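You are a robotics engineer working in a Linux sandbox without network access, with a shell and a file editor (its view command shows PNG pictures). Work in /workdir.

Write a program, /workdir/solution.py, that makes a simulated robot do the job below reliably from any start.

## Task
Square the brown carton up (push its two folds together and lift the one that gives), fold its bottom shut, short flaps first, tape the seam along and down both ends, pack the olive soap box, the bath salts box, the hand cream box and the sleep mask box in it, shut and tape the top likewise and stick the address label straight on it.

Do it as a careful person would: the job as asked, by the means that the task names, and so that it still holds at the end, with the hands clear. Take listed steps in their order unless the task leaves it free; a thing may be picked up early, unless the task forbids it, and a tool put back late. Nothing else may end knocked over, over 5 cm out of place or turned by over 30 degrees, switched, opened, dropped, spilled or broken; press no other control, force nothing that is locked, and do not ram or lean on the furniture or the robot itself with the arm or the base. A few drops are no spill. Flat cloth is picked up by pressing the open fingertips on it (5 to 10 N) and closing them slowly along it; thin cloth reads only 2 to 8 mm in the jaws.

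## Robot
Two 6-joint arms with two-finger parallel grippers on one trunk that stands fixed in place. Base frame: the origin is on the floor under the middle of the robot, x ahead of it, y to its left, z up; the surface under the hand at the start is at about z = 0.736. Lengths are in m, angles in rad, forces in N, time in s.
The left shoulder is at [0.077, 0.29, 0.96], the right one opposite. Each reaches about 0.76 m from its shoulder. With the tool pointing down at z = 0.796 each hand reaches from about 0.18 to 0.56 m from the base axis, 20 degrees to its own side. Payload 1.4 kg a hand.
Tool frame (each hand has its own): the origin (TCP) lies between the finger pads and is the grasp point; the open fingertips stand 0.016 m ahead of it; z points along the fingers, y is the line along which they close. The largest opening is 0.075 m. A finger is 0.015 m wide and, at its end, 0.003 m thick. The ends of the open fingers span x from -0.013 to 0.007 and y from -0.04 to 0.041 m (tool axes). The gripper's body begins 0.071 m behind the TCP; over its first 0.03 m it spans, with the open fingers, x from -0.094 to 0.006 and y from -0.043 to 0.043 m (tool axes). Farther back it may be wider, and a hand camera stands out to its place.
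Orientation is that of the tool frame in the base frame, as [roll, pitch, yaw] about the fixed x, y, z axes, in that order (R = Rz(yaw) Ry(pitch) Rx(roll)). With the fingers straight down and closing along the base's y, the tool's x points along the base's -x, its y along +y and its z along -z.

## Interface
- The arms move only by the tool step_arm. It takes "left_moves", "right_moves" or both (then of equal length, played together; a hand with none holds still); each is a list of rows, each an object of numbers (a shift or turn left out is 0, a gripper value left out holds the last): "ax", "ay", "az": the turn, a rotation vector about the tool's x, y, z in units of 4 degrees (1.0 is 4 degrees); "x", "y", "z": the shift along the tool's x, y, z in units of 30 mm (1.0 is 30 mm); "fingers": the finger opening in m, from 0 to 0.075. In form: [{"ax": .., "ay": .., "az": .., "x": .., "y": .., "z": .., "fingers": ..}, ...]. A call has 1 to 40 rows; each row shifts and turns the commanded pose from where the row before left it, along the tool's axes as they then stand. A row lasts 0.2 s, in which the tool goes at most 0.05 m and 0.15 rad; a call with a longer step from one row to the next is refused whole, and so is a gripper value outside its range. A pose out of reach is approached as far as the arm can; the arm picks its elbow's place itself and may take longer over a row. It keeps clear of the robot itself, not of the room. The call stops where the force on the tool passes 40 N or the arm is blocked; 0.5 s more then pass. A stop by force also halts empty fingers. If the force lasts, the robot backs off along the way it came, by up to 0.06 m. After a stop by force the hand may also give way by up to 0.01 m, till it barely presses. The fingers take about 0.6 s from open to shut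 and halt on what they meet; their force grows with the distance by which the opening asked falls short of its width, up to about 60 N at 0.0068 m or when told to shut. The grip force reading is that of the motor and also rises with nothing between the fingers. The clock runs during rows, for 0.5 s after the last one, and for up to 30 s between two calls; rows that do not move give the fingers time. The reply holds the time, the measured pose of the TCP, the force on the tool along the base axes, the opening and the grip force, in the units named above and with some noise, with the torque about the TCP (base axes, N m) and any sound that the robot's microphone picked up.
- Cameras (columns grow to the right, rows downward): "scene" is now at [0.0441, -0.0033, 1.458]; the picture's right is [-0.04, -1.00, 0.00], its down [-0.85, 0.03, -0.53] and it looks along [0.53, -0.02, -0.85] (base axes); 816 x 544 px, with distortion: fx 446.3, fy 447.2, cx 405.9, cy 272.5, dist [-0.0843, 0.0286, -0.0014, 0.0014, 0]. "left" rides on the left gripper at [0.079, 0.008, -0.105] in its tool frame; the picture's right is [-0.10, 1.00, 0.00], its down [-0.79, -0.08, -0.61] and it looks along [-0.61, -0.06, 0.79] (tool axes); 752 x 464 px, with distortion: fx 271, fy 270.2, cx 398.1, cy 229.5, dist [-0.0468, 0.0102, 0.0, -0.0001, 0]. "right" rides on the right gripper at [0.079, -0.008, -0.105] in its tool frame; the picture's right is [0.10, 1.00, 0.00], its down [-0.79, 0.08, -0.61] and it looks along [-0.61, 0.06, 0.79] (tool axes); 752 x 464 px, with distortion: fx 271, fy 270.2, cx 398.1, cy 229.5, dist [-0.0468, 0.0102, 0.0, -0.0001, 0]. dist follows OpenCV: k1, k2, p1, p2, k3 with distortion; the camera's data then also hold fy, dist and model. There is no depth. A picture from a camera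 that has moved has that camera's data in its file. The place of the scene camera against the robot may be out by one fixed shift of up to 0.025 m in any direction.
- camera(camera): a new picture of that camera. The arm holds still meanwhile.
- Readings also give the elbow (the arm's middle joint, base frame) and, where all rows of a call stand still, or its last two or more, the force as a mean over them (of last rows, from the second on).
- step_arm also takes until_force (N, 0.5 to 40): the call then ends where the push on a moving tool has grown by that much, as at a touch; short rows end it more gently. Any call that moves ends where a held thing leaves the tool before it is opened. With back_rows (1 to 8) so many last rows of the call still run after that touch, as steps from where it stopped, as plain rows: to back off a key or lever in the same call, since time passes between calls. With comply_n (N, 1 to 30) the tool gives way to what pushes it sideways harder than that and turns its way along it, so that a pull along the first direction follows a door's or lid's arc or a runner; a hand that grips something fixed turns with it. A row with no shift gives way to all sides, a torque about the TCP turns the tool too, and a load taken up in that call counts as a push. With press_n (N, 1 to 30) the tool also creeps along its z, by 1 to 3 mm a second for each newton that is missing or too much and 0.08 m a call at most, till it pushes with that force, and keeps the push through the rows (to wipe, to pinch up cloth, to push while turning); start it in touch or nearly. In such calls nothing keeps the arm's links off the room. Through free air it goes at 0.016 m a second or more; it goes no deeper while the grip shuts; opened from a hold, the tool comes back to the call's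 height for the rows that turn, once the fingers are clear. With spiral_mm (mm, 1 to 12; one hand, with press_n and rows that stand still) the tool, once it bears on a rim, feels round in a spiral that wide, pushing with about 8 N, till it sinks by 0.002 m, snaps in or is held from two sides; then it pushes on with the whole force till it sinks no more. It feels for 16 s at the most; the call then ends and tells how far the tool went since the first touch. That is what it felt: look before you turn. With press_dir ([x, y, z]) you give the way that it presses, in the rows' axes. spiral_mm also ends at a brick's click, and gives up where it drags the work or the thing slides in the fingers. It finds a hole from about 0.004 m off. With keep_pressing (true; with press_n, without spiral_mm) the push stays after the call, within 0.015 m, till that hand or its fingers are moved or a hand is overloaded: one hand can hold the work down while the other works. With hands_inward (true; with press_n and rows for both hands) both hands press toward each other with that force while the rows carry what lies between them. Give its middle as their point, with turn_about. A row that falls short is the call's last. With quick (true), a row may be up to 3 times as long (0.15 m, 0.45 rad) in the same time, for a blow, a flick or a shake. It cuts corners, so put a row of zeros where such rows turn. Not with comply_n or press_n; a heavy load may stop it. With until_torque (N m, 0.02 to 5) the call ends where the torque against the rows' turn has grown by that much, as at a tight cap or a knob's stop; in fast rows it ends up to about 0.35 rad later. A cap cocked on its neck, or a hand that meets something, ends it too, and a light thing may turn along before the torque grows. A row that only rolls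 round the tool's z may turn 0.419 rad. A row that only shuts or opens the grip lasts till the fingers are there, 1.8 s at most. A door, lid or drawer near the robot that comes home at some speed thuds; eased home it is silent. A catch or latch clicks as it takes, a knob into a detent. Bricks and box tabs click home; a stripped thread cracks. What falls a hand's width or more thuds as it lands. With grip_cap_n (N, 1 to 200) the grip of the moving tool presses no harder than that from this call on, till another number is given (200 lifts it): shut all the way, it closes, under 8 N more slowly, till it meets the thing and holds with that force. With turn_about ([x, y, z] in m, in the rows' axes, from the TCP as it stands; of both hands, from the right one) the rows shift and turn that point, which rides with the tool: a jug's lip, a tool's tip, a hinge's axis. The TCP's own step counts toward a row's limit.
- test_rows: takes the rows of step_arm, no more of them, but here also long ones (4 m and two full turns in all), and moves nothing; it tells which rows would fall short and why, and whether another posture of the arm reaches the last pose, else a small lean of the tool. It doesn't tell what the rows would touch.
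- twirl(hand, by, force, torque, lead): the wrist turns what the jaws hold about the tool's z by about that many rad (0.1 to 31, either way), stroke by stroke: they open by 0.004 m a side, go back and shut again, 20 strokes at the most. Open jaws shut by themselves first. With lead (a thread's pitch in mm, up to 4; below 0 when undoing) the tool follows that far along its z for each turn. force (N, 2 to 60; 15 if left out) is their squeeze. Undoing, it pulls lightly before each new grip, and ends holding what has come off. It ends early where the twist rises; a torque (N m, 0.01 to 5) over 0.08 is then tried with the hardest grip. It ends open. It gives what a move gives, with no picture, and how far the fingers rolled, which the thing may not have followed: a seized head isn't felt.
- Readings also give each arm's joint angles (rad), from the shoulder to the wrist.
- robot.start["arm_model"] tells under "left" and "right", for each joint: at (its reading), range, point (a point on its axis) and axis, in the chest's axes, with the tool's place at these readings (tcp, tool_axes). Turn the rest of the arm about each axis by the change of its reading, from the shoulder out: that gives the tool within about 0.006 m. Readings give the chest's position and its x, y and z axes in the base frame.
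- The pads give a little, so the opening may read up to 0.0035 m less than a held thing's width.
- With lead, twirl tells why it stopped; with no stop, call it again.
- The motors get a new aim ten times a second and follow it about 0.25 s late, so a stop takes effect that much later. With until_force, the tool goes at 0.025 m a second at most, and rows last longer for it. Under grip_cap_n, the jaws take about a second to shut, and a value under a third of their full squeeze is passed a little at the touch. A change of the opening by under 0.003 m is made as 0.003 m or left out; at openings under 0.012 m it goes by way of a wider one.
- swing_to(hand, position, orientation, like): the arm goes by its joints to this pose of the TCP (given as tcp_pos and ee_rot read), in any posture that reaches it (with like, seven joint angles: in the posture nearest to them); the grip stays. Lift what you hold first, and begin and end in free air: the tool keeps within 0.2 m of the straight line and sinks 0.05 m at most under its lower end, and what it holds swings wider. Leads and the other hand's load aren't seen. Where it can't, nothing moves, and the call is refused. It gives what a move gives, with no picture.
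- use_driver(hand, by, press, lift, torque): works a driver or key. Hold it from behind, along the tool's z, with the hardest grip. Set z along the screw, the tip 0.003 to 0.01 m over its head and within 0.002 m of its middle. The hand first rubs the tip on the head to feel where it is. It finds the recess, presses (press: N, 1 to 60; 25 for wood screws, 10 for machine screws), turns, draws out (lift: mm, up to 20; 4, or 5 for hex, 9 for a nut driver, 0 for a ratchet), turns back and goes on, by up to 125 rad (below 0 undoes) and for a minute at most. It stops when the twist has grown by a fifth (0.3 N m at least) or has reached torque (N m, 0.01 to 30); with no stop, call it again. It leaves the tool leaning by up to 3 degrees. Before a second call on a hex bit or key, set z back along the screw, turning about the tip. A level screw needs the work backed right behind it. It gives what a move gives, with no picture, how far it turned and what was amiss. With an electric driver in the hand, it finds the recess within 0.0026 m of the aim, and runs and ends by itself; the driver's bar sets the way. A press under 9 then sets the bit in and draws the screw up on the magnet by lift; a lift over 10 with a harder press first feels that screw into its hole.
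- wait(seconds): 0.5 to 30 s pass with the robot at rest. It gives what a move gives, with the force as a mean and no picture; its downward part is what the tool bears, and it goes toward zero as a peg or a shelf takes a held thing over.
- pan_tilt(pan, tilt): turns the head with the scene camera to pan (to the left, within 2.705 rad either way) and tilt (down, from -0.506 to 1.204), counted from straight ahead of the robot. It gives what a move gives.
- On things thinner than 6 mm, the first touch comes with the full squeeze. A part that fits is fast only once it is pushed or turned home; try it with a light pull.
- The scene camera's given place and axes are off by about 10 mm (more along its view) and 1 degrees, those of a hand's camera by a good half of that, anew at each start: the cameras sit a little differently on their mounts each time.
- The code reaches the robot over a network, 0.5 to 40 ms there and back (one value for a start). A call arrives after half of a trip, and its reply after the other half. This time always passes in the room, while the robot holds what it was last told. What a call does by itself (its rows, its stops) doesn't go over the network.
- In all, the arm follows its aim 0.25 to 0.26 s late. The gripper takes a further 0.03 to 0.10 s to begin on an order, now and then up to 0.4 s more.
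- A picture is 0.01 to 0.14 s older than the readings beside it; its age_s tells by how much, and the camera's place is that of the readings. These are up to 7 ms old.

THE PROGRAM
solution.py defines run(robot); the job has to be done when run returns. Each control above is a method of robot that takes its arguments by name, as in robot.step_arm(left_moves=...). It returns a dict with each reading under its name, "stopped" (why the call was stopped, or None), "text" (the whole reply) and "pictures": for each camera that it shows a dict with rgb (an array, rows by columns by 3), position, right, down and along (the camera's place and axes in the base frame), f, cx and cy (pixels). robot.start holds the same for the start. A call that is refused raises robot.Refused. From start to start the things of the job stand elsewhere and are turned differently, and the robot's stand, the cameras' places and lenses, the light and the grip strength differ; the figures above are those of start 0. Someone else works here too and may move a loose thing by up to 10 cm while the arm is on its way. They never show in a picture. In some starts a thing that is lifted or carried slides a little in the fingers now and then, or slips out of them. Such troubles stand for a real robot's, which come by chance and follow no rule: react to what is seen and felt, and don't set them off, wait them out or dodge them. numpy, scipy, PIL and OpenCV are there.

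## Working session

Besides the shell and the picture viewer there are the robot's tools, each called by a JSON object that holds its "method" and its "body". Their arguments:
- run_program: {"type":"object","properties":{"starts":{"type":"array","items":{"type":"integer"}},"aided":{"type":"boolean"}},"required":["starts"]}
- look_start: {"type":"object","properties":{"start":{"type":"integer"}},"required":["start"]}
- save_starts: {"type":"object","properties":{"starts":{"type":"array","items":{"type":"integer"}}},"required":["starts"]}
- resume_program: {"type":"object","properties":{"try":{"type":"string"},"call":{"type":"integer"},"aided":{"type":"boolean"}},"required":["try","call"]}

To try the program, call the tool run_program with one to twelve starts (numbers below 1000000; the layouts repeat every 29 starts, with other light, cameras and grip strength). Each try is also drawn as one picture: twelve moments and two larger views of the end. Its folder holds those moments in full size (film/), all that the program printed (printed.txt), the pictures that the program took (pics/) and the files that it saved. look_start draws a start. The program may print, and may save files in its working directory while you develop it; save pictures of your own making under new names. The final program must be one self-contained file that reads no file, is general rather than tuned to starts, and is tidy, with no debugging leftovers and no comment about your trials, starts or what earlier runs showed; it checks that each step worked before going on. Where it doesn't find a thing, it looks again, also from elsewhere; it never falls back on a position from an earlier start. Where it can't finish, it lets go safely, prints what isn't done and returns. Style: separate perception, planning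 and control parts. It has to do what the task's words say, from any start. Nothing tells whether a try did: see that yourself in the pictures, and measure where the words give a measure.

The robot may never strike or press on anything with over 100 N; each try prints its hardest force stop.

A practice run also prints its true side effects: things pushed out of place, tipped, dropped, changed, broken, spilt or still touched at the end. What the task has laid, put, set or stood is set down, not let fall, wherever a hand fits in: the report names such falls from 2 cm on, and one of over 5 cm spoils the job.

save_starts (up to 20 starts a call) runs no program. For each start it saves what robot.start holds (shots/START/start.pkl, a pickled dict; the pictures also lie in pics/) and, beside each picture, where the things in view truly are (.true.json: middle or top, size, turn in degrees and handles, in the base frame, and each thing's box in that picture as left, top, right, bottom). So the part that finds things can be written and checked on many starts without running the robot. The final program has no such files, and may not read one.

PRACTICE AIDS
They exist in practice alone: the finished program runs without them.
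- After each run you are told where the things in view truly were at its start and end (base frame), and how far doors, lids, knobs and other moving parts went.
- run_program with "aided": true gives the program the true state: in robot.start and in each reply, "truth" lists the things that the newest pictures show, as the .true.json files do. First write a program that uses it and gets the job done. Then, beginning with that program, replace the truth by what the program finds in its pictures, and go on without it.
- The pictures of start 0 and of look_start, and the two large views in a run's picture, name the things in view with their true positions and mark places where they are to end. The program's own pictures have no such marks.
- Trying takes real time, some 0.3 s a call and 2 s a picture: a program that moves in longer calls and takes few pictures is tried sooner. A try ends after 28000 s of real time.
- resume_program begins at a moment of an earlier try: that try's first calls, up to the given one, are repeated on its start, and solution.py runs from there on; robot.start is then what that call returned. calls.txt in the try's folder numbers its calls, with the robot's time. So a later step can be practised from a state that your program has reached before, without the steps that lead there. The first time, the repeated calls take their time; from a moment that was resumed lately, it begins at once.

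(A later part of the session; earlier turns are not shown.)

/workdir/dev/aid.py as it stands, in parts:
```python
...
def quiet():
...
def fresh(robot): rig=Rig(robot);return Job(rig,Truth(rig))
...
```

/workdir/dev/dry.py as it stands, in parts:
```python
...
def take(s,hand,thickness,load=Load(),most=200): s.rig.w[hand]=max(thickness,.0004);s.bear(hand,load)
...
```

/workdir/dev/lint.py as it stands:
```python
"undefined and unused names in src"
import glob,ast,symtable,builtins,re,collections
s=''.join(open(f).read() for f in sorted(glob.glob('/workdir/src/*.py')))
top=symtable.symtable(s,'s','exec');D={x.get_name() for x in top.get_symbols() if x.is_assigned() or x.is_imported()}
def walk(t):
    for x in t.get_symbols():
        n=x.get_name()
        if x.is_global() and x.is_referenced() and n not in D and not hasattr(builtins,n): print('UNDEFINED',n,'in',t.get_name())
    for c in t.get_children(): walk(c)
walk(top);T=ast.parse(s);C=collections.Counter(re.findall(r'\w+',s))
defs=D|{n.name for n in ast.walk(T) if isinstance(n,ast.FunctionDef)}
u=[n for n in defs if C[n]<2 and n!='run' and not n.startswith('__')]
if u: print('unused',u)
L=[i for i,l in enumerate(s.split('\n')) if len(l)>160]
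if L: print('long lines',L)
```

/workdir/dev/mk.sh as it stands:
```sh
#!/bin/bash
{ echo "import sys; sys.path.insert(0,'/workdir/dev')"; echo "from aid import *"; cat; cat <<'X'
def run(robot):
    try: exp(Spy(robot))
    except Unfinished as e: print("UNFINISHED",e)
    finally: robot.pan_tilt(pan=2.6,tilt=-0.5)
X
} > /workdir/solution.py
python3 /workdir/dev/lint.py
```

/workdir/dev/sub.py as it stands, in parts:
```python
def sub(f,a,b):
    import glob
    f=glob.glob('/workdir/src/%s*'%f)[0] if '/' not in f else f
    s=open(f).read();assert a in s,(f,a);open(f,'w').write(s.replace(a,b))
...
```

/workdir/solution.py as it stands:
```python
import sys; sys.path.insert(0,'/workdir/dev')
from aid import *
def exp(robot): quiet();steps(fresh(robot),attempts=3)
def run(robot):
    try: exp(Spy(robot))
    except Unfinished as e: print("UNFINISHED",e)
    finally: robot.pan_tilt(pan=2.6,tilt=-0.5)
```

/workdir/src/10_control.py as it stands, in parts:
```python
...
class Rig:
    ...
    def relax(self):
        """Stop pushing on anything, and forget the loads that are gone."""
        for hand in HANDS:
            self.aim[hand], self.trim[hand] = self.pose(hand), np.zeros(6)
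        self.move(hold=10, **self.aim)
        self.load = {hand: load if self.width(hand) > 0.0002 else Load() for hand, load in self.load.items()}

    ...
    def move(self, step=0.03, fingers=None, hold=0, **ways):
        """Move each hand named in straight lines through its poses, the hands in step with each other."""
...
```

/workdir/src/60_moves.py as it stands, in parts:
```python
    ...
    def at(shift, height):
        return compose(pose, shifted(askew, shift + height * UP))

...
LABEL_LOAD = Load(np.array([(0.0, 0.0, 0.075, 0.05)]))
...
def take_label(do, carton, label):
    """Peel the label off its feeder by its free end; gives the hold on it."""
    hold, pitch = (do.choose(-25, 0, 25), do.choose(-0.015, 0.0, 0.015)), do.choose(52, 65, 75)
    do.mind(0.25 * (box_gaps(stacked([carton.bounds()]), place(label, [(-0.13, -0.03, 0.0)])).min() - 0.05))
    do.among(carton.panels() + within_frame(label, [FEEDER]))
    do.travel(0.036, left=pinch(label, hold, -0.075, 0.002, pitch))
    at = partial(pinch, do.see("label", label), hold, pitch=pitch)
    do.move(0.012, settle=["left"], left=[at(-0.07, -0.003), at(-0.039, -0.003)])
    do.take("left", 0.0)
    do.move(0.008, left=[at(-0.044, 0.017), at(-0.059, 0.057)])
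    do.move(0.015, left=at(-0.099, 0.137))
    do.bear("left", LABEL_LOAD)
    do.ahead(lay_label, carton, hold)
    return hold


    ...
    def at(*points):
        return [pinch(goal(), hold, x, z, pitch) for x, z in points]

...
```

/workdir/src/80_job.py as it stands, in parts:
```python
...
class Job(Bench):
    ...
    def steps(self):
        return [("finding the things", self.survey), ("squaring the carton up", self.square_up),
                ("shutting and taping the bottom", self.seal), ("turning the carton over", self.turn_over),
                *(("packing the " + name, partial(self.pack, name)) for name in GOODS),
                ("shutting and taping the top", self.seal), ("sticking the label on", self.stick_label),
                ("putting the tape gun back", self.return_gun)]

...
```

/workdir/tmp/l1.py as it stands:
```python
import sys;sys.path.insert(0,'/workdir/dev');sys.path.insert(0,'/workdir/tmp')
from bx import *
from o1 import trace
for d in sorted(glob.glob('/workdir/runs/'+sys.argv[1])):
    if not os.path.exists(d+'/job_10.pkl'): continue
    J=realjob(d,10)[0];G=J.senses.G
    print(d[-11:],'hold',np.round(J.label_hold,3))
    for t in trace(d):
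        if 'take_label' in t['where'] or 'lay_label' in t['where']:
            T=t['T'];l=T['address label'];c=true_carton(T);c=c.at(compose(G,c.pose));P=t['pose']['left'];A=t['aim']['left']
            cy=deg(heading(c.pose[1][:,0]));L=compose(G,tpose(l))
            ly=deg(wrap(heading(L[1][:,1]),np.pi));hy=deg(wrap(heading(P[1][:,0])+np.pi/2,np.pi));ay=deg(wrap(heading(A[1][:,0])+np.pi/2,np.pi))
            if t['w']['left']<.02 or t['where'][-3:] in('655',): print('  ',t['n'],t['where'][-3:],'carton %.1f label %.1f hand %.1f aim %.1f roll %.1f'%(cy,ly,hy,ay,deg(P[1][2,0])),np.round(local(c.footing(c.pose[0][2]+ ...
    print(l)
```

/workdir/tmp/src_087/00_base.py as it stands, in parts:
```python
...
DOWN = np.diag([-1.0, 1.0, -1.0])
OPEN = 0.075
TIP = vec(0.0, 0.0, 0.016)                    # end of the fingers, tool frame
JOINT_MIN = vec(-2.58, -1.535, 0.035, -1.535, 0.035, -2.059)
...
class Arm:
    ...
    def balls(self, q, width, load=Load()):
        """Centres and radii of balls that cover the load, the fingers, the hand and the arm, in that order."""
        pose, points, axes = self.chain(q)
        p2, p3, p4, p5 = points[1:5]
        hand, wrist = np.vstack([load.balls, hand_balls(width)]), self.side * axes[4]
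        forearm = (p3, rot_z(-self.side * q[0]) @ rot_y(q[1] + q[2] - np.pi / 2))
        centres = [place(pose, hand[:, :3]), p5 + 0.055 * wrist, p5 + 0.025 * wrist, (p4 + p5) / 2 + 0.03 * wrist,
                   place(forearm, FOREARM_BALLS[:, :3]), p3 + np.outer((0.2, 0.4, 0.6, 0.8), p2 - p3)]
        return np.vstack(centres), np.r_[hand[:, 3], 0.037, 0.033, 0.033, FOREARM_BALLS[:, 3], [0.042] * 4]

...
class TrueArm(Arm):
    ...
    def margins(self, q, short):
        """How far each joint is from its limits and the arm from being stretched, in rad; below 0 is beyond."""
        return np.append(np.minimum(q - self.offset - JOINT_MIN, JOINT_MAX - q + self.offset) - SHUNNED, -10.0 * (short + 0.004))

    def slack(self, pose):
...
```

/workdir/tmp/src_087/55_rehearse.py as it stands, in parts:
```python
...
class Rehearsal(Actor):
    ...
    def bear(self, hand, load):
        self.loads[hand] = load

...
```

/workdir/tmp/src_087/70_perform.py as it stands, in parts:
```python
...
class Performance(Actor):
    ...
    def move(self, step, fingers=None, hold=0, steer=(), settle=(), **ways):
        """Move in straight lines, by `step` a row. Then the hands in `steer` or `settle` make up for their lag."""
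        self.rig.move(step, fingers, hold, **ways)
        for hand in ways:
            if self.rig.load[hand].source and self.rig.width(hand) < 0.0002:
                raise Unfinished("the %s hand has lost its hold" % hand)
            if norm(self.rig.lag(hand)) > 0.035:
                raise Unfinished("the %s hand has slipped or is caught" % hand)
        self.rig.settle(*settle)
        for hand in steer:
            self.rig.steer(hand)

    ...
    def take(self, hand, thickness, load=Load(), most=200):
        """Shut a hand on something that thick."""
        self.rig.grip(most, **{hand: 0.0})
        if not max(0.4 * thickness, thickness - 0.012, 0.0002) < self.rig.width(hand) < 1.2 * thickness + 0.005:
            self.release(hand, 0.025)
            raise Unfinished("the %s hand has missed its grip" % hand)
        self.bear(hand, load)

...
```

```bash
cd /workdir && cat > tmp/e.py <<'E'
import sys;sys.path.insert(0,'/workdir/dev')
from sub import *
sub('00',"p5 + 0.055 * wrist, p5 + 0.025 * wrist","p5 + 0.063 * wrist, p5 + 0.028 * wrist")
sub('00',"hand[:, 3], 0.037, 0.033","hand[:, 3], 0.039, 0.033")
sub('00',"""        return np.append(np.minimum(q - self.offset - JOINT_MIN, JOINT_MAX - q + self.offset) - SHUNNED, -10.0 * (short + 0.004))
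""","""        spare = -short - 0.004
        return np.append(np.minimum(q - self.offset - JOINT_MIN, JOINT_MAX - q + self.offset) - SHUNNED, 10 * spare + np.clip(20 * spare, -0.08, 0))
""")
sub('00',"OPEN = 0.075\n","OPEN, EMPTY = 0.075, 0.00005                  # the fingers' widest opening, and the most that they read with nothing in them\n")
sub('10',"> 0.0002 else","> EMPTY else");sub('70',"< 0.0002:","< EMPTY:");sub('70',"0.012, 0.0002)","0.012, EMPTY)")
sub('60',"""    do.take("left", 0.0)
    do.move(0.008, left=[at(-0.044, 0.017), at(-0.059, 0.057)])
    do.move(0.015, left=at(-0.099, 0.137))
    do.bear("left", LABEL_LOAD)
""","""    do.take("left", 0.0, most=30)
    do.move(0.008, left=[at(-0.044, 0.017), at(-0.059, 0.057)])
    do.move(0.015, left=at(-0.099, 0.137))
    do.bear("left", LABEL_LOAD)
    hold = 0.78 * hold[0], hold[1]    # as it comes off, the label swings toward the line of the fingers
""")
E
python3 tmp/e.py && python3 dev/lint.py; (timeout 3000 python3 -u dev/dry.py "range(0,29,2)" > tmp/dryA.txt 2>&1 &) ; (timeout 3000 python3 -u dev/dry.py "range(1,29,2)" > tmp/dryB.txt 2>&1 &) ; sed -n 1,330p src/60_moves.py
```

```text
# ======================================================================================
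# Planning: the manoeuvres
# ======================================================================================
# In this part the angles of hands, flaps and the gun are in degrees, and forces in N.

FLAT_BALLS = filling(FLAT_HALF + 0.002, 0.025)
CARTON_BALLS, HANGING_BALLS = filling((0.122, 0.092, 0.0), 0.03), filling((0.15, 0.085, LONG_HINGE + FLAP), 0.03)
SKEWED_BALLS = filling((0.158, 0.092, 0.0), 0.03)
FEET = CORNERS[::2] * (0.1, 0.07, 0.0)


def slanting(frame, along, across=0.0, roll=0.0):
    """The tool rotation that points down, leaning toward a frame's x and y; unrolled, it closes along that y."""
    return frame[1] @ rot_x(rad(across)) @ tool(0, along, roll)


def touching(frame, point, R, force=(0.0, 0.0, 0.0), at=TIP):
    """The tool pose that brings the fingertips to a point of a frame, and pushes with a force in its axes."""
    return pushing(holding(place(frame, point), R, at), frame[1] @ force)


def spot(do, height, *yaws):
    """A level pose between the arms, for the carton."""
    return vec(do.choose(0.3, 0.42, 0.62), do.choose(-0.32, -0.16, 0.0), height), rot_z(rad(do.choose(*yaws)))


def load_of(grip, balls, weight, centre=(0.0, 0.0, 0.0), point=None):
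    """The load of a hand whose pose is `grip` in the frame of the thing that it holds."""
    return Load(np.column_stack([local(grip, balls[:, :3]), balls[:, 3]]), weight, local(grip, centre), TIP if point is None else local(grip, point))


def slide(do, box, way, points, look):
    """Slide a box through some poses under closed fingertips, which press on these points of its top, given as shares of its size."""
    pose, points = box[0], {hand: vec(*point, 1.0) * box[1] for hand, point in points.items()}
    R = {hand: tool(do.choose(-110, -15 - 45 * SIDE[hand], 80), do.choose(0, 20, 55), do.choose(-90, 0, 90)) for hand in points}

    def tips(pose, lift, force, before=None):
        do.among([(pose, box[1])])
        drag = {hand: 0.4 * level(place(pose, points[hand]) - place(before, points[hand]) + 1e-6) if before else 0 * UP for hand in points}
        return {hand: pushing(touching(pose, points[hand] + lift * UP, R[hand]), force * (drag[hand] - UP)) for hand in points}

    do.mind(*(0.05 * (R[hand][2, 0] + 0.4 * abs(R[hand][2, 1]) + 0.25) for hand in points))   # the tips' camera side is slippery
    do.travel(0.0, **tips(pose, 0.025, 0))
    look()
    for force in (0, 4):
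        do.move(0.012, **tips(pose, 0, force))
    for before, pose in zip([pose] + way, way):
        do.move(0.012, **tips(before, 0, 4, blend(before, pose, -0.1)))
        do.move(0.012, **tips(pose, 0, 4, before))
    for lift in (0, 0.03):
        do.move(0.012, **tips(pose, lift, 0))


def slide_carton(do, carton, box, way):
    points = {hand: (-SIDE[hand] * do.choose(0.2, 0.65, 0.85), do.choose(-0.7, 0.0, 0.7)) for hand in HANDS}
    slide(do, box, way, points, partial(do.see, "carton", carton))


# ---- Squaring the carton up

def shift_flat(do, carton, following):
    """Slide the flat carton to where a manoeuvre can follow."""
    flat = flat_of(carton)
    goal = spot(do, flat[0][2], -120, -90, -60)
    bulge = vec(do.choose(-0.1, 0.0, 0.1), do.choose(-0.1, 0.0, 0.1), 0.0)
    way = [shifted(blend(flat, goal, t)[:2], 4 * t * (1 - t) * bulge) for t in np.linspace(0, 1, 6)[1:]]
    for pose in way:
        do.fit_in(pose, FLAT_BALLS, FEET * 0.6)
    slide_carton(do, carton, (flat, FLAT_HALF * (1, 1, 1.6)), way)
    do.ahead(following, carton.moved(flat, goal))
    return carton.moved(flat, goal)


def open_up(do, carton, depths, forces):
    """Push the flat carton's folds together and lift the right one until the walls stand; gives it as it then lies.

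    It gives only if the fingertips meet its folds just under their seams, by `depths`. So the hands lean, and each rests its
    idle finger on something: the right one on the carton, which tips its left fold up, and the left one on the table."""
    flat, across = flat_of(carton), {"left": do.choose(-8, 0, 28), "right": do.choose(-8, 0, 18)}
    heights = {"left": 0.0091 - depths["left"] - 0.008 * rad(abs(across["left"])),
               "right": 0.0048 + depths["right"] + 0.004 * rad(abs(across["right"]))}     # tip over tip
    leans = {"left": [do.choose(28, 32, 36)] * 2, "right": [19, do.choose(19, 21, 30)]}
    opening = {hand: heights[hand] / np.sin(rad(leans[hand][0])) / np.cos(rad(across[hand])) for hand in HANDS}
    offset, raised = dict.fromkeys(HANDS, np.zeros(3)), 0.0106 - depths["left"]

    def tip(hand, x, z=raised, force=(0, 0, 0), angle=0.0):
        R = slanting(flat, SIDE[hand] * np.interp(angle, (0, 7), leans[hand]), across[hand], -90)
        return shifted(touching(flat, (x, 0.0, z), R, force, TIP - opening[hand] / 2 * Y), offset[hand])

    def lift(angle, radius, force):
        x, _, z = vec((LONG - SHORT) / 2, 0.0, BOARD) + rot_y(-rad(angle)) @ (radius, 0.0, -0.008 * angle / 88)
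        push = -force * unit((x + FLAT_HALF[0], 0.0, z - raised))
        do.among(lying(flat, rad(angle)).panels()[LEFT::4] if angle > 70 else [])
        do.move(0.008, left=tip("left", -0.192, force=(-push[0], 0, -2.5 - force / 15)), right=tip("right", x, z, push, angle))
        return x, z

    def slack():
        lags = do.see("lags", dict.fromkeys(HANDS, np.zeros(3)))
        return (lags["right"] - lags["left"]) @ flat[1][:, 0]

    do.among([(above(flat, BOARD), vec(*FLAT_HALF[:2], BOARD))])
    do.fit_in(flat, np.zeros((1, 4)), [(-0.23, -0.02, 0.0), (0.19, -0.02, 0.0)])
    do.travel(opening["left"], left=tip("left", -0.2, 0.05))
    do.travel(opening["right"] + 0.012, right=tip("right", 0.19, 0.04))
    flat = flat_of(do.see("carton", carton))
    do.move(0.015, settle=HANDS, left=tip("left", -0.2, 0.03), right=tip("right", 0.19, 0.02))
    do.move(0.006, left=tip("left", -0.2, force=(0, 0, -3)), right=tip("right", 0.19, BOARD, (0, 0, -3.5)))
    do.grip(right=opening["right"])
    offset = do.see("lags", offset)
    offset = {**offset, "right": offset["right"] + flat[1][:, 0] * ((offset["left"] - offset["right"]) @ flat[1][:, 0])}
    flat = shifted(flat, -0.008 * flat[1][:, 0])
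    do.move(0.004, left=tip("left", -0.192, force=(0, 0, -3)), right=tip("right", 0.189, BOARD, (-2, 0, -3)))
    do.move(0.004, left=tip("left", -0.192, force=(1, 0, -4)), right=tip("right", 0.189, BOARD, (-5.5, 0, -3.5)))
    do.move(0.004, left=tip("left", -0.192, force=(10, 0, -4)), right=tip("right", 0.19, BOARD, (-10, 0, -4.5)))
    lift(3, SHORT, 10)
    lift(7, SHORT, 10)
    before = slack()
    for force in forces:
        for stage in ((9, SHORT, force), (15, SHORT, force), (28, SHORT, 10)):
            lift(*stage)
        if slack() < before + 0.005:
            break
        lift(9, SHORT, 10)
    else:
        lift(2, SHORT, 10)
        do.move(0.008, left=[tip("left", -0.192), tip("left", -0.21, 0.045)], right=[tip("right", 0.19, BOARD), tip("right", 0.2, 0.04)])
        return lying(flat, carton.angle)
    for stage in ((40, 0.159, 4), (60, 0.158, 3), (75, 0.15, 2), (90, 0.148, 1.5)):
        x, z = lift(*stage)
    do.among([])
    do.move(0.012, right=[tip("right", x + 0.02, z + 0.02, angle=90), tip("right", x + 0.125, z + 0.02, angle=90)])
    do.move(0.02, left=[tip("left", -0.205, 0.02, angle=90), tip("left", -0.215, 0.1, angle=90)])
    carton = lying(flat, rad(26))
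    do.ahead(lift_and_shear, carton, {hand: flap_grip(do, hand) for hand in HANDS})
    return carton


def flap_grip(do, hand):
    """A hand's pose in the frame of the short flap that it holds by the free edge."""
    along = do.choose(-0.045, -0.03, 0.03) if hand == "left" else do.choose(-0.035, 0.0, 0.03)
    return vec(along, 0.0, FLAP - 0.022), tool(0, do.choose(-30, 0, 30), 180 * (hand == "left"))


def lift_and_shear(do, carton, grips):
    """Lift the lying carton by its short flaps, and shear it past square so that it will stay nearly square."""
    own = grips["left"][0], rot_x(rad(do.choose(64, 73, 78)) - carton.angle) @ grips["left"][1]
    outward = carton.pose[1][:, 2]
    do.among(carton.panels())
    do.travel(0.05, left=shifted(compose(carton.flap(LEFT), own), 0.025 * outward + 0.005 * UP))
    carton = do.see("carton", carton)
    first = compose(carton.flap(LEFT), own)
    do.among(carton.panels(but=[LEFT]))
    do.move(0.015, settle=["left"], left=first)
    do.grip(left=0.028)
    do.among([])
    do.move(0.01, {"left": 0.0}, left=shifted(first, 0.04 * UP - 0.005 * outward))
    do.take("left", BOARD, Load(weight=0.5))

    middle = vec(do.choose(0.4, 0.46, 0.52), do.choose(-0.12, 0.0, 0.08), carton.wall(NEAR)[0][2] + do.choose(0.24, 0.27, 0.34))
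    aloft = middle, rot_z(rad(do.choose(-20, 0, 20))) @ rot_y(-rad(do.choose(40, 55, 65))) @ rot_z(-SQUARE)
    held = Carton(aloft, rad(do.choose(38, 50, 65))).flap(LEFT)
    hanging = Carton(aloft, rad(62)).folded([LEFT], -17)
    lifted = compose(above(first, 0.22), invert(grips["left"]))
    for t in (0.6, 1.0):
        hanging = hanging.moved(hanging.flap(LEFT), blend(lifted, held, t))
        do.fit_in(hanging.pose, HANGING_BALLS)
    do.move(0.02, settle=["left"], left=[above(first, 0.22), compose(held, grips["left"])])
    hanging = do.see("hanging", hanging)

    second = compose(hanging.flap(RIGHT), grips["right"])
    do.among(hanging.panels())
    do.travel(0.06, right=backed(second, 0.055))
    do.move(0.015, settle=["right"], right=second)
    do.take("right", BOARD)
    do.among([])
    for angle, hold in ((70, 0), (100, 0), (134, 10), (82, 0)):
        carton = Carton(aloft, rad(angle))
        do.move(0.015, hold=hold, **{hand: compose(carton.flap(END_WALL[hand]), grips[hand]) for hand in HANDS})
    return carton


def stand_up(do, carton):
    """Square the lying carton up in the air, and stand it on its lower flaps."""
    grips, height = {hand: flap_grip(do, hand) for hand in HANDS}, carton.wall(NEAR)[0][2] - BOARD / 2
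    aloft = lift_and_shear(do, carton, grips)
    carton = Carton(spot(do, height + LONG_HINGE + FLAP, -105, -82, -60), rad(67))
    do.fit_in(carton.pose, SKEWED_BALLS, FEET)
    do.fit_in(blend(aloft.pose, above(carton.pose, 0.07), 0.6), HANGING_BALLS)
    carried, down = (compose(carton.flap(RIGHT, UPPER, rad(angle)), grips["right"]) for angle in (-12, -4))
    do.bear("right", Load(weight=0.5, source=down))
    do.release("left", 0.04)
    do.move(0.02, left=backed(compose(aloft.flap(LEFT), grips["left"]), 0.06))
    do.among(aloft.panels())
    do.rest("left")
    do.among([])
    do.move(0.02, settle=["right"], right=[above(carried, 0.07), above(carried, 0.025)])
    do.move(0.008, right=[carried, pushing(down, -1.5 * UP)])
    do.release("right", 0.03)
    do.move(0.02, right=backed(down, 0.06))
    do.ahead(tuck, carton, DEEPEST)
    return carton


# ---- Folding

DEEPEST = 135       # a flap that is bent in so far stays nearly level


def on_flap(carton, hand, angle, along, R, force, at=TIP, radius=0.055):
    """The pose in which a hand pushes its short flap shut with its fingertips. The crease gets softer as it bends."""
    force *= np.interp(angle, (60, 110), (1, 0.8))
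    return touching(carton.flap(END_WALL[hand], UPPER, rad(angle)), (along, -BOARD / 2, radius), R, force * Y, at)


def bearing(pose, other):
    """A hand's pose in which it holds the carton against the push of the other one."""
    return pushing(pose, -push_of(other) * (1, 1, 0))


def tuck(do, carton, deepest):
    """Turn the carton square by its short flaps, and bend the left one in between the long ones, which keeps it so.

    The left hand begins that with the flap in its grip; then it opens, and pushes on with its outer finger."""
    grip = vec(do.choose(-0.03, 0.0, 0.02), 0.0, FLAP - 0.022), tool(0, do.choose(-30, 0, 35))
    along, across, share = do.choose(0.0, 0.015, 0.035), (do.choose(-10, 15, 35), do.choose(0, 20, 40)), do.choose(0.0, 0.5, 1.0)

    def hands(carton, bend=0, force=0.0):
        first, opening = deg(carton.flaps[UPPER, LEFT]), BOARD if bend <= 12 else 0.036
        R = carton.wall(LEFT)[1] @ rot_x(rad(np.interp(bend, (0, 12, 60), (-first, -first - 12, 24))))
        R = R @ tool(0, -np.interp(bend, (12, 110), across), 180)
        left = on_flap(carton, "left", first + bend, along, R, force, TIP + opening / 2 * Y)
        return {"left": left, "right": bearing(compose(carton.flap(RIGHT), grip), left)}

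    def ways(stages):
        return {hand: [stage[hand] for stage in stages] for hand in HANDS}

    do.among(carton.panels())
    do.travel(0.04, **{hand: backed(hands(carton)[hand], 0.055) for hand in reversed(HANDS)})
    carton = do.see("carton", carton)
    do.among(carton.panels(but=ENDS))
    do.move(0.015, **hands(carton))
    for hand in HANDS:
        do.take(hand, BOARD)
    turns = [Carton(compose(carton.pose, (np.zeros(3), rot_z(share * (carton.angle - angle)))), angle, carton.flaps)
             for angle in np.linspace(carton.angle, rad(91), 3)[1:]]
    carton = Carton(turns[-1].pose, SQUARE, carton.flaps)
    do.fit_in(carton.pose, CARTON_BALLS, FEET)
    do.among([])
    do.move(0.01, **ways([hands(one) for one in turns]))
    do.among(carton.panels(but=ENDS))
    last = min(deepest, 120) - deg(carton.flaps[UPPER, LEFT])
    do.move(0.008, **hands(carton, 12, 2.5))
    do.move(0.012, {"left": 0.036}, **hands(carton, 20, 4))
    do.move(0.008, hold=5, **ways([hands(carton, bend, 4.8) for bend in np.linspace(36, last, 5)]))
    do.move(0.015, **ways([hands(carton, bend) for bend in (last - 25, 70, 40)]))
    do.release("right", 0.03)
    do.move(0.02, **{hand: backed(pose, 0.055) for hand, pose in hands(carton, 40).items()})
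    do.ahead(fold_flaps, carton.folded([LEFT], 70), DEEPEST)
    return carton.folded([LEFT], 70)


def long_flap_grip(carton, hand, tilt, angle, force=0.0):
    """The pose in which a hand holds its long flap by the corner at its own end of the carton."""
    grip = vec(-0.1, 0.0, 0.07), tool(0, 90 - tilt, 90 - 90 * SIDE[hand])
    return pushing(compose(carton.flap(SIDE_WALL[hand], UPPER, rad(angle)), grip), -force * UP)


def fold_flaps(do, carton, deepest):
    """Fold the right flap and then the long ones. The left hand ends holding the near flap, which stands half open."""
    tilt = {"left": do.choose(10, 25, 45), "right": do.choose(25, 45, 65)}
    first, held = deg(carton.flaps[UPPER]), {}     # a hand that holds the carton goes by how it was seen before the grip

    def grip(hand, angle=None, force=0.0):
        return long_flap_grip(held.get(hand, carton), hand, tilt[hand], deg(carton.flaps[UPPER, SIDE_WALL[hand]]) if angle is None else angle, force)

    def approach(hand, twist):
        R = grip(hand, deg(carton.flaps[UPPER, SIDE_WALL[hand]]) + twist)[1]
        do.among(carton.panels())
        do.travel(0.04, **{hand: (backed(grip(hand), 0.05)[0], R)})
        return R

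    def seize(hand, R):
        do.among(carton.panels(but=ENDS + (SIDE_WALL[hand],)))
        do.move(0.015, **{hand: (grip(hand)[0], R)})
        do.take(hand, BOARD)

    def bend(hand):
        do.move(0.02, **{hand: [grip(hand, angle, 2) for angle in np.linspace(first[SIDE_WALL[hand]] + 10, 45, 3)]})

    R = approach("left", do.choose(-5, 0, 5))
    carton = do.see("carton", carton)
    seize("left", R)
    if first[RIGHT] < 60:
        leans, across, along = (do.choose(43, 50, 60), do.choose(28, 35, 55)), do.choose(-15, 0, 30), do.choose(-0.03, -0.02, 0.02)

        def tip(angle, force):
            """The tips aim farther out where they would slide toward the hinge."""
            R = slanting(carton.pose, -np.interp(angle, (30, 80), leans), across, 180)
            return on_flap(carton, "right", angle, along, R, force, radius=np.interp(angle, (0, 45, 100), (0.058, 0.069, 0.056)))

        do.among(carton.panels(but=[NEAR]))
        do.travel(0.0, right=tip(first[RIGHT] - 22, 0))
        do.among(carton.panels(but=ENDS + (NEAR,)))
        for tips in ([tip(first[RIGHT], 0), tip(first[RIGHT] + 20, 4.8), tip(first[RIGHT] + 42, 4.8)],
                     [tip(angle, 4.8) for angle in np.linspace(first[RIGHT] + 55, deepest, 4)]):
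            do.move(0.01, hold=len(tips), right=tips, left=[bearing(grip("left", -3), pose) for pose in tips])
        do.move(0.02, right=[tip(angle, 0) for angle in np.linspace(deepest - 15, 40, 4)], left=grip("left"))
        carton = carton.folded([RIGHT], 78)
    if first[NEAR] < 25:
        press = partial(touching, R=slanting(carton.pose, -do.choose(22, 30, 38), do.choose(-10, 0, 25)))
        do.among(carton.panels())
        do.travel(0.0, right=press(carton.pose, (-0.05, 0.03, SHORT_HINGE + 0.05)))
        do.among(carton.panels(but=ENDS + (NEAR,)))
        do.move(0.012, right=press(carton.pose, (-0.05, 0.03, SHORT_HINGE - 0.02), force=-3 * UP))
        bend("left")
        do.move(0.02, right=press(carton.pose, (-0.02, 0.035, SHORT_HINGE + 0.1)))
    carton = carton.folded([NEAR], 45)
    R = approach("right", do.choose(0, 15, 25))
    held["left"], carton = carton, do.see("carton", carton)
    seize("right", R)
    bend("right")
    do.among([])
    do.move(0.02, hold=8, **{hand: [grip(hand, angle, 3) for angle in (62, 80)] for hand in HANDS})
    do.move(0.02, **{hand: [grip(hand, angle) for angle in (62, 42)] for hand in HANDS})
    do.release("right", 0.03)
    do.move(0.02, right=backed(grip("right", 42), 0.06))
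    return held["left"].folded(SIDES, 42), tilt["left"]
```

```bash
cd /workdir
sed -n 330,560p src/60_moves.py; sleep 500; cat tmp/dryA.txt tmp/dryB.txt | cut -c1-200
```

```text
def draw(do, carton, hand, grip, following, *yaws):
    """Draw the carton by a flap, which a hand holds in the pose grip(carton), to where a manoeuvre can follow."""
    do.among([])
    goal = spot(do, carton.pose[0][2], *yaws)
    way = [carton.at(blend(carton.pose, goal, t)[:2]) for t in np.linspace(0, 1, 4)]
    for carton in way[1:]:
        do.fit_in(carton.pose, CARTON_BALLS if carton.angle > rad(84) else SKEWED_BALLS, FEET)
    do.move(0.015, **{hand: [above(grip(one), 0.004) for one in way] + [grip(carton)]})
    do.release(hand, 0.03)
    do.move(0.02, **{hand: backed(grip(carton), 0.05)})
    do.ahead(following, carton)
    return carton


def fold(do, carton, deepest):
    carton, tilt = fold_flaps(do, carton, deepest)
    do.among(carton.panels())
    do.rest("right")
    return draw(do, carton, "left", lambda carton: long_flap_grip(carton, "left", tilt, 42),
                lambda do, carton: run_tape(do, carton, taping_grip(do)), -80, -55, -30)


# ---- Taping

def gun_load(grip):
    return load_of(grip, GUN_BALLS, GUN_WEIGHT, GUN_CENTRE, ROLLER)


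def take_gun(do, gun, grip, around=()):
    do.among(within_frame(gun, GUN_BOXES) + list(around))
    do.travel(0.06, right=above(compose(gun, grip), 0.07))
    gun = do.see("gun", gun)
    do.among(within_frame(gun, GUN_BOXES) + list(around))
    do.move(0.015, settle=["right"], right=[above(compose(gun, grip), 0.06), compose(gun, grip)])
    do.take("right", 2 * HANDLE[1][1], gun_load(grip))
    do.among(around)
    return gun


def lay_gun(do, gun, grip, around=()):
    do.move(0.012, right=compose(gun, grip))
    do.release("right", 0.035)
    do.among(within_frame(gun, GUN_BOXES) + list(around))
    do.move(0.025, right=above(compose(gun, grip), 0.07))


def move_gun(do, gun, goal):
    """Lay the gun in another pose near by."""
    grip = vec(do.choose(-0.09, -0.07, -0.06), HANDLE[0][0][1], -0.003), tool(0, do.choose(-5, 5, 45))
    gun, lift = take_gun(do, gun, grip), do.choose(0.01, 0.015, 0.1)
    do.move(0.012, right=[above(compose(blend(gun, goal, t), grip), lift) for t in (0.0, 0.5, 1.0)])
    lay_gun(do, goal, grip)
    return goal


def taping_grip(do):
    """The right hand's pose on the gun for taping; the wrist reaches it only if the gun lies well turned to the left."""
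    return vec(-0.06, HANDLE[0][0][1], -0.003), tool(180, do.choose(-15, 0, 8))


def tape(do, carton, gun):
    grip = taping_grip(do)
    gun = take_gun(do, gun, grip, carton.panels())
    do.move(0.025, right=above(compose(gun, grip), 0.08))
    carton, grip = run_tape(do, carton, grip)
    do.travel(right=above(compose(gun, grip), 0.05))
    lay_gun(do, gun, grip, carton.panels())
    return carton


def run_tape(do, carton, grip):
    """Press the long flaps shut and tape up the right end, along the seam and down the left end, where the blade cuts."""
    wall, top, felt = END + 0.0125, TOP + 0.0125, 0.0

    def roller(x, z, elevation, force=(0.0, 0.0, 0.0)):
        pose = holding((x + felt, 0.0, z), rot_y(rad(elevation)) @ rot_x(SQUARE), ROLLER)
        return pushing(compose(compose(carton.pose, pose), grip), carton.pose[1] @ force)

    def roll(*where, **left):
        do.move(0.008, steer=["right"], right=roller(*where), **left)

    rising, falling = do.choose(100, 108, 114), do.choose(34, 40, 43)
    do.among(carton.panels())
    do.bear("right", gun_load(grip))
    do.travel(right=roller(wall + 0.035, 0.01, rising))
    grip = do.see("gun_grip", grip)
    do.bear("right", gun_load(grip))

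    press = partial(touching, carton.pose, R=slanting(carton.pose, do.choose(35, 45, 60)))
    do.travel(OPEN, left=press((-0.075, 0.0, TOP + 0.08)))
    do.see("carton", carton)
    do.among(carton.panels(but=ENDS + SIDES))
    shut = carton.shut(UPPER)
    do.move(0.012, left=press((-0.075, 0.0, TOP + (0.0 if shut else 0.04)), force=(0, 0, 0 if shut else -5)))
    do.move(0.012, {"left": 0.035}, left=press((-0.075, 0.0, TOP), force=(0, 0, -12)))
    carton = do.see("carton", carton.folded(ENDS + SIDES, 90))
    do.among(carton.panels())

    do.move(0.015, settle=["right"], right=roller(wall + 0.012, -0.003, rising))
    roll(wall, -0.003, rising, -5 * X, left=press((-0.075, 0.0, TOP), force=(3, 0, -12)))
    roll(wall, 0.022, rising, -5 * X)
    felt = np.clip(do.see("lags", {"right": np.zeros(3)})["right"] @ carton.pose[1][:, 0] + 0.001, -0.015, 0.015)
    roll(wall, 0.042, rising, -4 * X)
    roll(wall, top + 0.004, 104, left=press((-0.075, 0.0, TOP), force=(0, 0, -12)))
    for x in (0.1, 0.097):
        roll(x, top + 0.004, 100)
    roll(0.097, top, 98, -7 * UP)
    roll(0.06, top, 90, -7 * UP)

    do.move(0.025, left=press((-0.115, 0.0, TOP + 0.05)))
    R = carton.pose[1] @ tool(do.choose(-90, -35, 20), do.choose(20, 50, 62), do.choose(-100, -25, 50))
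    steady = partial(touching, carton.pose, (do.choose(-0.09, -0.06, 0.05), do.choose(0.05, 0.06, 0.066), TOP), R)
    do.travel(0.0, left=above(backed(steady(), 0.03), 0.01))
    for x in (0.02, -0.03, -0.07):
        roll(x, top, 80 + 200 * x, -7 * UP)
    do.move(0.012, left=[steady(), steady((0, 0, -12))])
    roll(-0.102, top, 62, -6 * UP)
    roll(-0.104, top + 0.002, 62)
    roll(-wall - 0.006, top + 0.002, 55)
    roll(-wall - 0.006, 0.04, falling)
    for z, elevation in ((0.04, falling), (0.018, falling), (-0.003, falling), (-0.003, 52), (-0.003, 58)):
        roll(-wall, z, elevation, 4.5 * X, left=steady((-3, 0, -12)))
    roll(-wall - 0.03, -0.003, 56, left=steady((0, 0, -10)))
    do.move(0.02, left=[steady(), above(backed(steady(), 0.03), 0.01)])
    do.rest("left")
    return carton, grip


# ---- Turning the carton over, and moving it

LAYING_LIFTS, RIGHTING_LIFTS = (0.15, 0.165, 0.135, 0.096), (0.11, 0.127, 0.103, 0.0765)


def roll_over(do, carton, height, lifts):
    """Pinch the carton's end walls between the closed fingertips, and roll it a quarter turn away from the robot at these heights.

    The pinch is on the robot's side of its centre of weight, so that it can slip only the way it is to go."""
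    R = {hand: rot_x(rad(do.choose(35, 65, 95))) @ tool(0, SIDE[hand] * do.choose(35, 50, 66), do.choose(-105, -90, -75)) for hand in HANDS}

    def tips(pose, gap, force, down=0.0):
        return {hand: touching(pose, -SIDE[hand] * (END + gap) * X, pose[1] @ R[hand], SIDE[hand] * force * X - down * pose[1][2]) for hand in HANDS}

    start = compose((place(carton.pose, -0.012 * UP), rot_z(heading(carton.pose[1][:, 0]))), (-0.012 * Y, np.eye(3)))
    goal = spot(do, height, -115, -88, -60)
    way = [compose(blend((vec(*start[0][:2], height), start[1]), goal, t), (lift * UP, rot_x(-rad(angle))))
           for t, angle, lift in zip((0.4, 1, 1, 1), (10, 45, 80, 88), lifts)]
    do.among(carton.panels())
    do.travel(0.0, **tips(start, 0.025, 0))
    do.see("carton", carton)
    do.move(0.01, **tips(start, 0, 0))
    do.move(0.01, **tips(start, 0, 11))
    do.among([])
    for pose in way[:-1]:
        do.move(0.015, **tips(pose, 0, 11, -0.5))
    for gap, force, down in ((0, 11, 1.5), (0, 0, 0), (0.025, 0, 0)):
        do.move(0.01, **tips(way[-1], gap, force, down))
    carton = carton.moved(start, compose(goal, (lifts[-1] * UP, rot_x(-SQUARE))))
    do.fit_in(above(goal, 0.03), CARTON_BALLS, FEET)
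    do.fit_in((place(carton.pose, -0.045 * UP), goal[1]), CARTON_BALLS, [(0.0, 0.05, 0.0)])
    return carton


def lay_down(do, carton, height):
    carton = roll_over(do, carton, height, LAYING_LIFTS)
    do.ahead(roll_over, carton, height, RIGHTING_LIFTS)
    return carton


def set_upright(do, carton, height, following):
    carton = roll_over(do, carton, height, RIGHTING_LIFTS).inverted()
    do.ahead(following, carton)
    return carton


def shift_shut(do, carton, following):
    """Slide the carton, whose upper end is shut, to where a manoeuvre can follow."""
    goal = spot(do, carton.pose[0][2], -115, -80, -35)
    way = [blend(carton.pose, goal, t)[:2] for t in (1 / 3, 2 / 3, 1)]
    for pose in way:
        do.fit_in(pose, CARTON_BALLS, FEET)
    slide_carton(do, carton, (carton.pose, vec(END, SHORT / 2 + BOARD, TOP)), way)
    do.ahead(following, carton.at(goal))
    return carton.at(goal)


def shift_open(do, carton, following, wall):
    """Take the open carton by the flap of a wall, and draw it to where a manoeuvre can follow."""
    hand = "left" if wall in (LEFT, NEAR) else "right"
    own = vec(do.choose(-0.42, -0.1, 0.3) * (LONG, SHORT)[wall % 2], 0.0, FLAP - 0.018), tool(0, do.choose(-35, 15, 75), 180 * (wall >= FAR))

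    def grip(carton):
        return compose(carton.flap(wall), own)

    do.among(carton.panels())
    do.travel(0.04, **{hand: backed(grip(carton), 0.06)})
    carton = do.see("carton", carton)
    do.among(carton.panels(but=[wall]))
    do.move(0.015, **{hand: grip(carton)})
    do.take(hand, BOARD)
    return draw(do, carton, hand, grip, following, -115, -80, -30)


def shifts(carton, following):
    """The manoeuvres that move the carton, as it now is, to where another can follow."""
    if not carton.stands():
        ways = [shift_flat] if carton.angle < rad(17) else []
    elif carton.shut(UPPER):
        ways = [shift_shut]
    else:
        ways = [partial(shift_open, wall=wall) for wall in range(4) if carton.flaps[UPPER, wall] < rad(62 if wall in SIDES else 30)]
    return [partial(way, carton=carton, following=following) for way in ways]


# ---- Packing

QUARTERS = ((-1, 1), (1, 1), (-1, -1), (1, -1))
GENTLE = 14


def box_grip(do, half, *leans):
    """A hand's pose on one of the goods, which it holds across its width."""
    return holding((do.choose(-1, 0, 1) * (half[0] - 0.016), 0.0, max(half[2] - 0.024, 0.006 - half[2])), tool(0, do.choose(*leans)))


def pick_box(do, hand, name, box, grip, around):
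    """Take one of the goods. The fingers may come at it askew and nudge its neighbours, and draw it out sideways."""
    (pose, half), opening = box, min(2 * box[1][1] + 0.024, OPEN)
    askew = compose((do.choose(-0.5, 0.0, 0.5) * (opening / 2 - half[1]) * Y, rot_x(rad(do.choose(-12, 0, 12)))), grip)
    aside = vec(do.choose(-0.05, 0.0, 0.05), do.choose(-0.05, 0.0, 0.05), 0.0)
0 ok sim 848 cpu 75 move_gun*2 move_box*3
2 ok sim 934 cpu 139 move_gun*2 shift_shut*1 move_box*4
    set_upright(0.47 -0.16 -96) 0 try_packing:616 fit, 3 roll_over:489 foot [17s]
4 ok sim 934 cpu 122 move_gun*2 shift_shut*1 move_box*5
6 ok sim 949 cpu 109 move_gun*2 shift_flat*1 shift_shut*1 move_box*4
1 ok sim 895 cpu 98 move_gun*2 shift_open*1 move_box*4
3 ok sim 968 cpu 141 move_gun*2 shift_shut*1 move_box*6
    open_up(0.40 -0.34 -98) -2 lift_and_shear:151 l.self [5s]
    stand_up(0.35 -0.14 -93) -2 lift_and_shear:151 l.self [0s]
5 ok sim 901 cpu 90 move_gun*2 move_box*4
    stand_up(0.43 -0.14 -85) -38 tuck:254 l.reach, -33 tuck:255 l.reach [14s]
7 ok sim 886 cpu 108 move_gun*2 shift_flat*1 move_box*3
```

```bash
cd /workdir && sleep 570; cat tmp/dryA.txt tmp/dryB.txt | grep -v "^ " | cut -c1-200
```

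```text
0 ok sim 848 cpu 75 move_gun*2 move_box*3
2 ok sim 934 cpu 139 move_gun*2 shift_shut*1 move_box*4
4 ok sim 934 cpu 122 move_gun*2 shift_shut*1 move_box*5
6 ok sim 949 cpu 109 move_gun*2 shift_flat*1 shift_shut*1 move_box*4
8 ok sim 875 cpu 118 move_gun*2 shift_open*1 move_box*3
10 ok sim 940 cpu 145 move_gun*2 shift_flat*1 shift_shut*1 move_box*4
14 ok sim 830 cpu 92 move_gun*2 shift_open*1 move_box*2
12 ok sim 934 cpu 183 move_gun*2 shift_flat*1 shift_open*1 move_box*4
1 ok sim 895 cpu 98 move_gun*2 shift_open*1 move_box*4
3 ok sim 968 cpu 141 move_gun*2 shift_shut*1 move_box*6
5 ok sim 901 cpu 90 move_gun*2 move_box*4
7 ok sim 886 cpu 108 move_gun*2 shift_flat*1 move_box*3
9 ok sim 1032 cpu 130 move_gun*2 shift_flat*1 shift_shut*1 move_box*6
11 ok sim 847 cpu 114 move_gun*2 shift_open*1 move_box*2
13 ok sim 907 cpu 85 move_gun*2 shift_flat*1 move_box*4
15 ok sim 882 cpu 134 move_gun*2 shift_open*1 shift_shut*1 move_box*2
17 ok sim 928 cpu 120 move_gun*2 shift_flat*1 shift_shut*1 move_box*3
```

```bash
cd /workdir && sleep 570; cat tmp/dryA.txt tmp/dryB.txt | grep -v "^ " | grep -vc " ok "; cat tmp/dryA.txt tmp/dryB.txt | grep -c " ok "
```

```text
0
29
```

```bash
cd /workdir && rm -rf tmp/src_089 && cp -r src tmp/src_089 && dev/mk.sh <<E
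def exp(robot): quiet();steps(fresh(robot),attempts=4)
E
```

```text
(no output)
```

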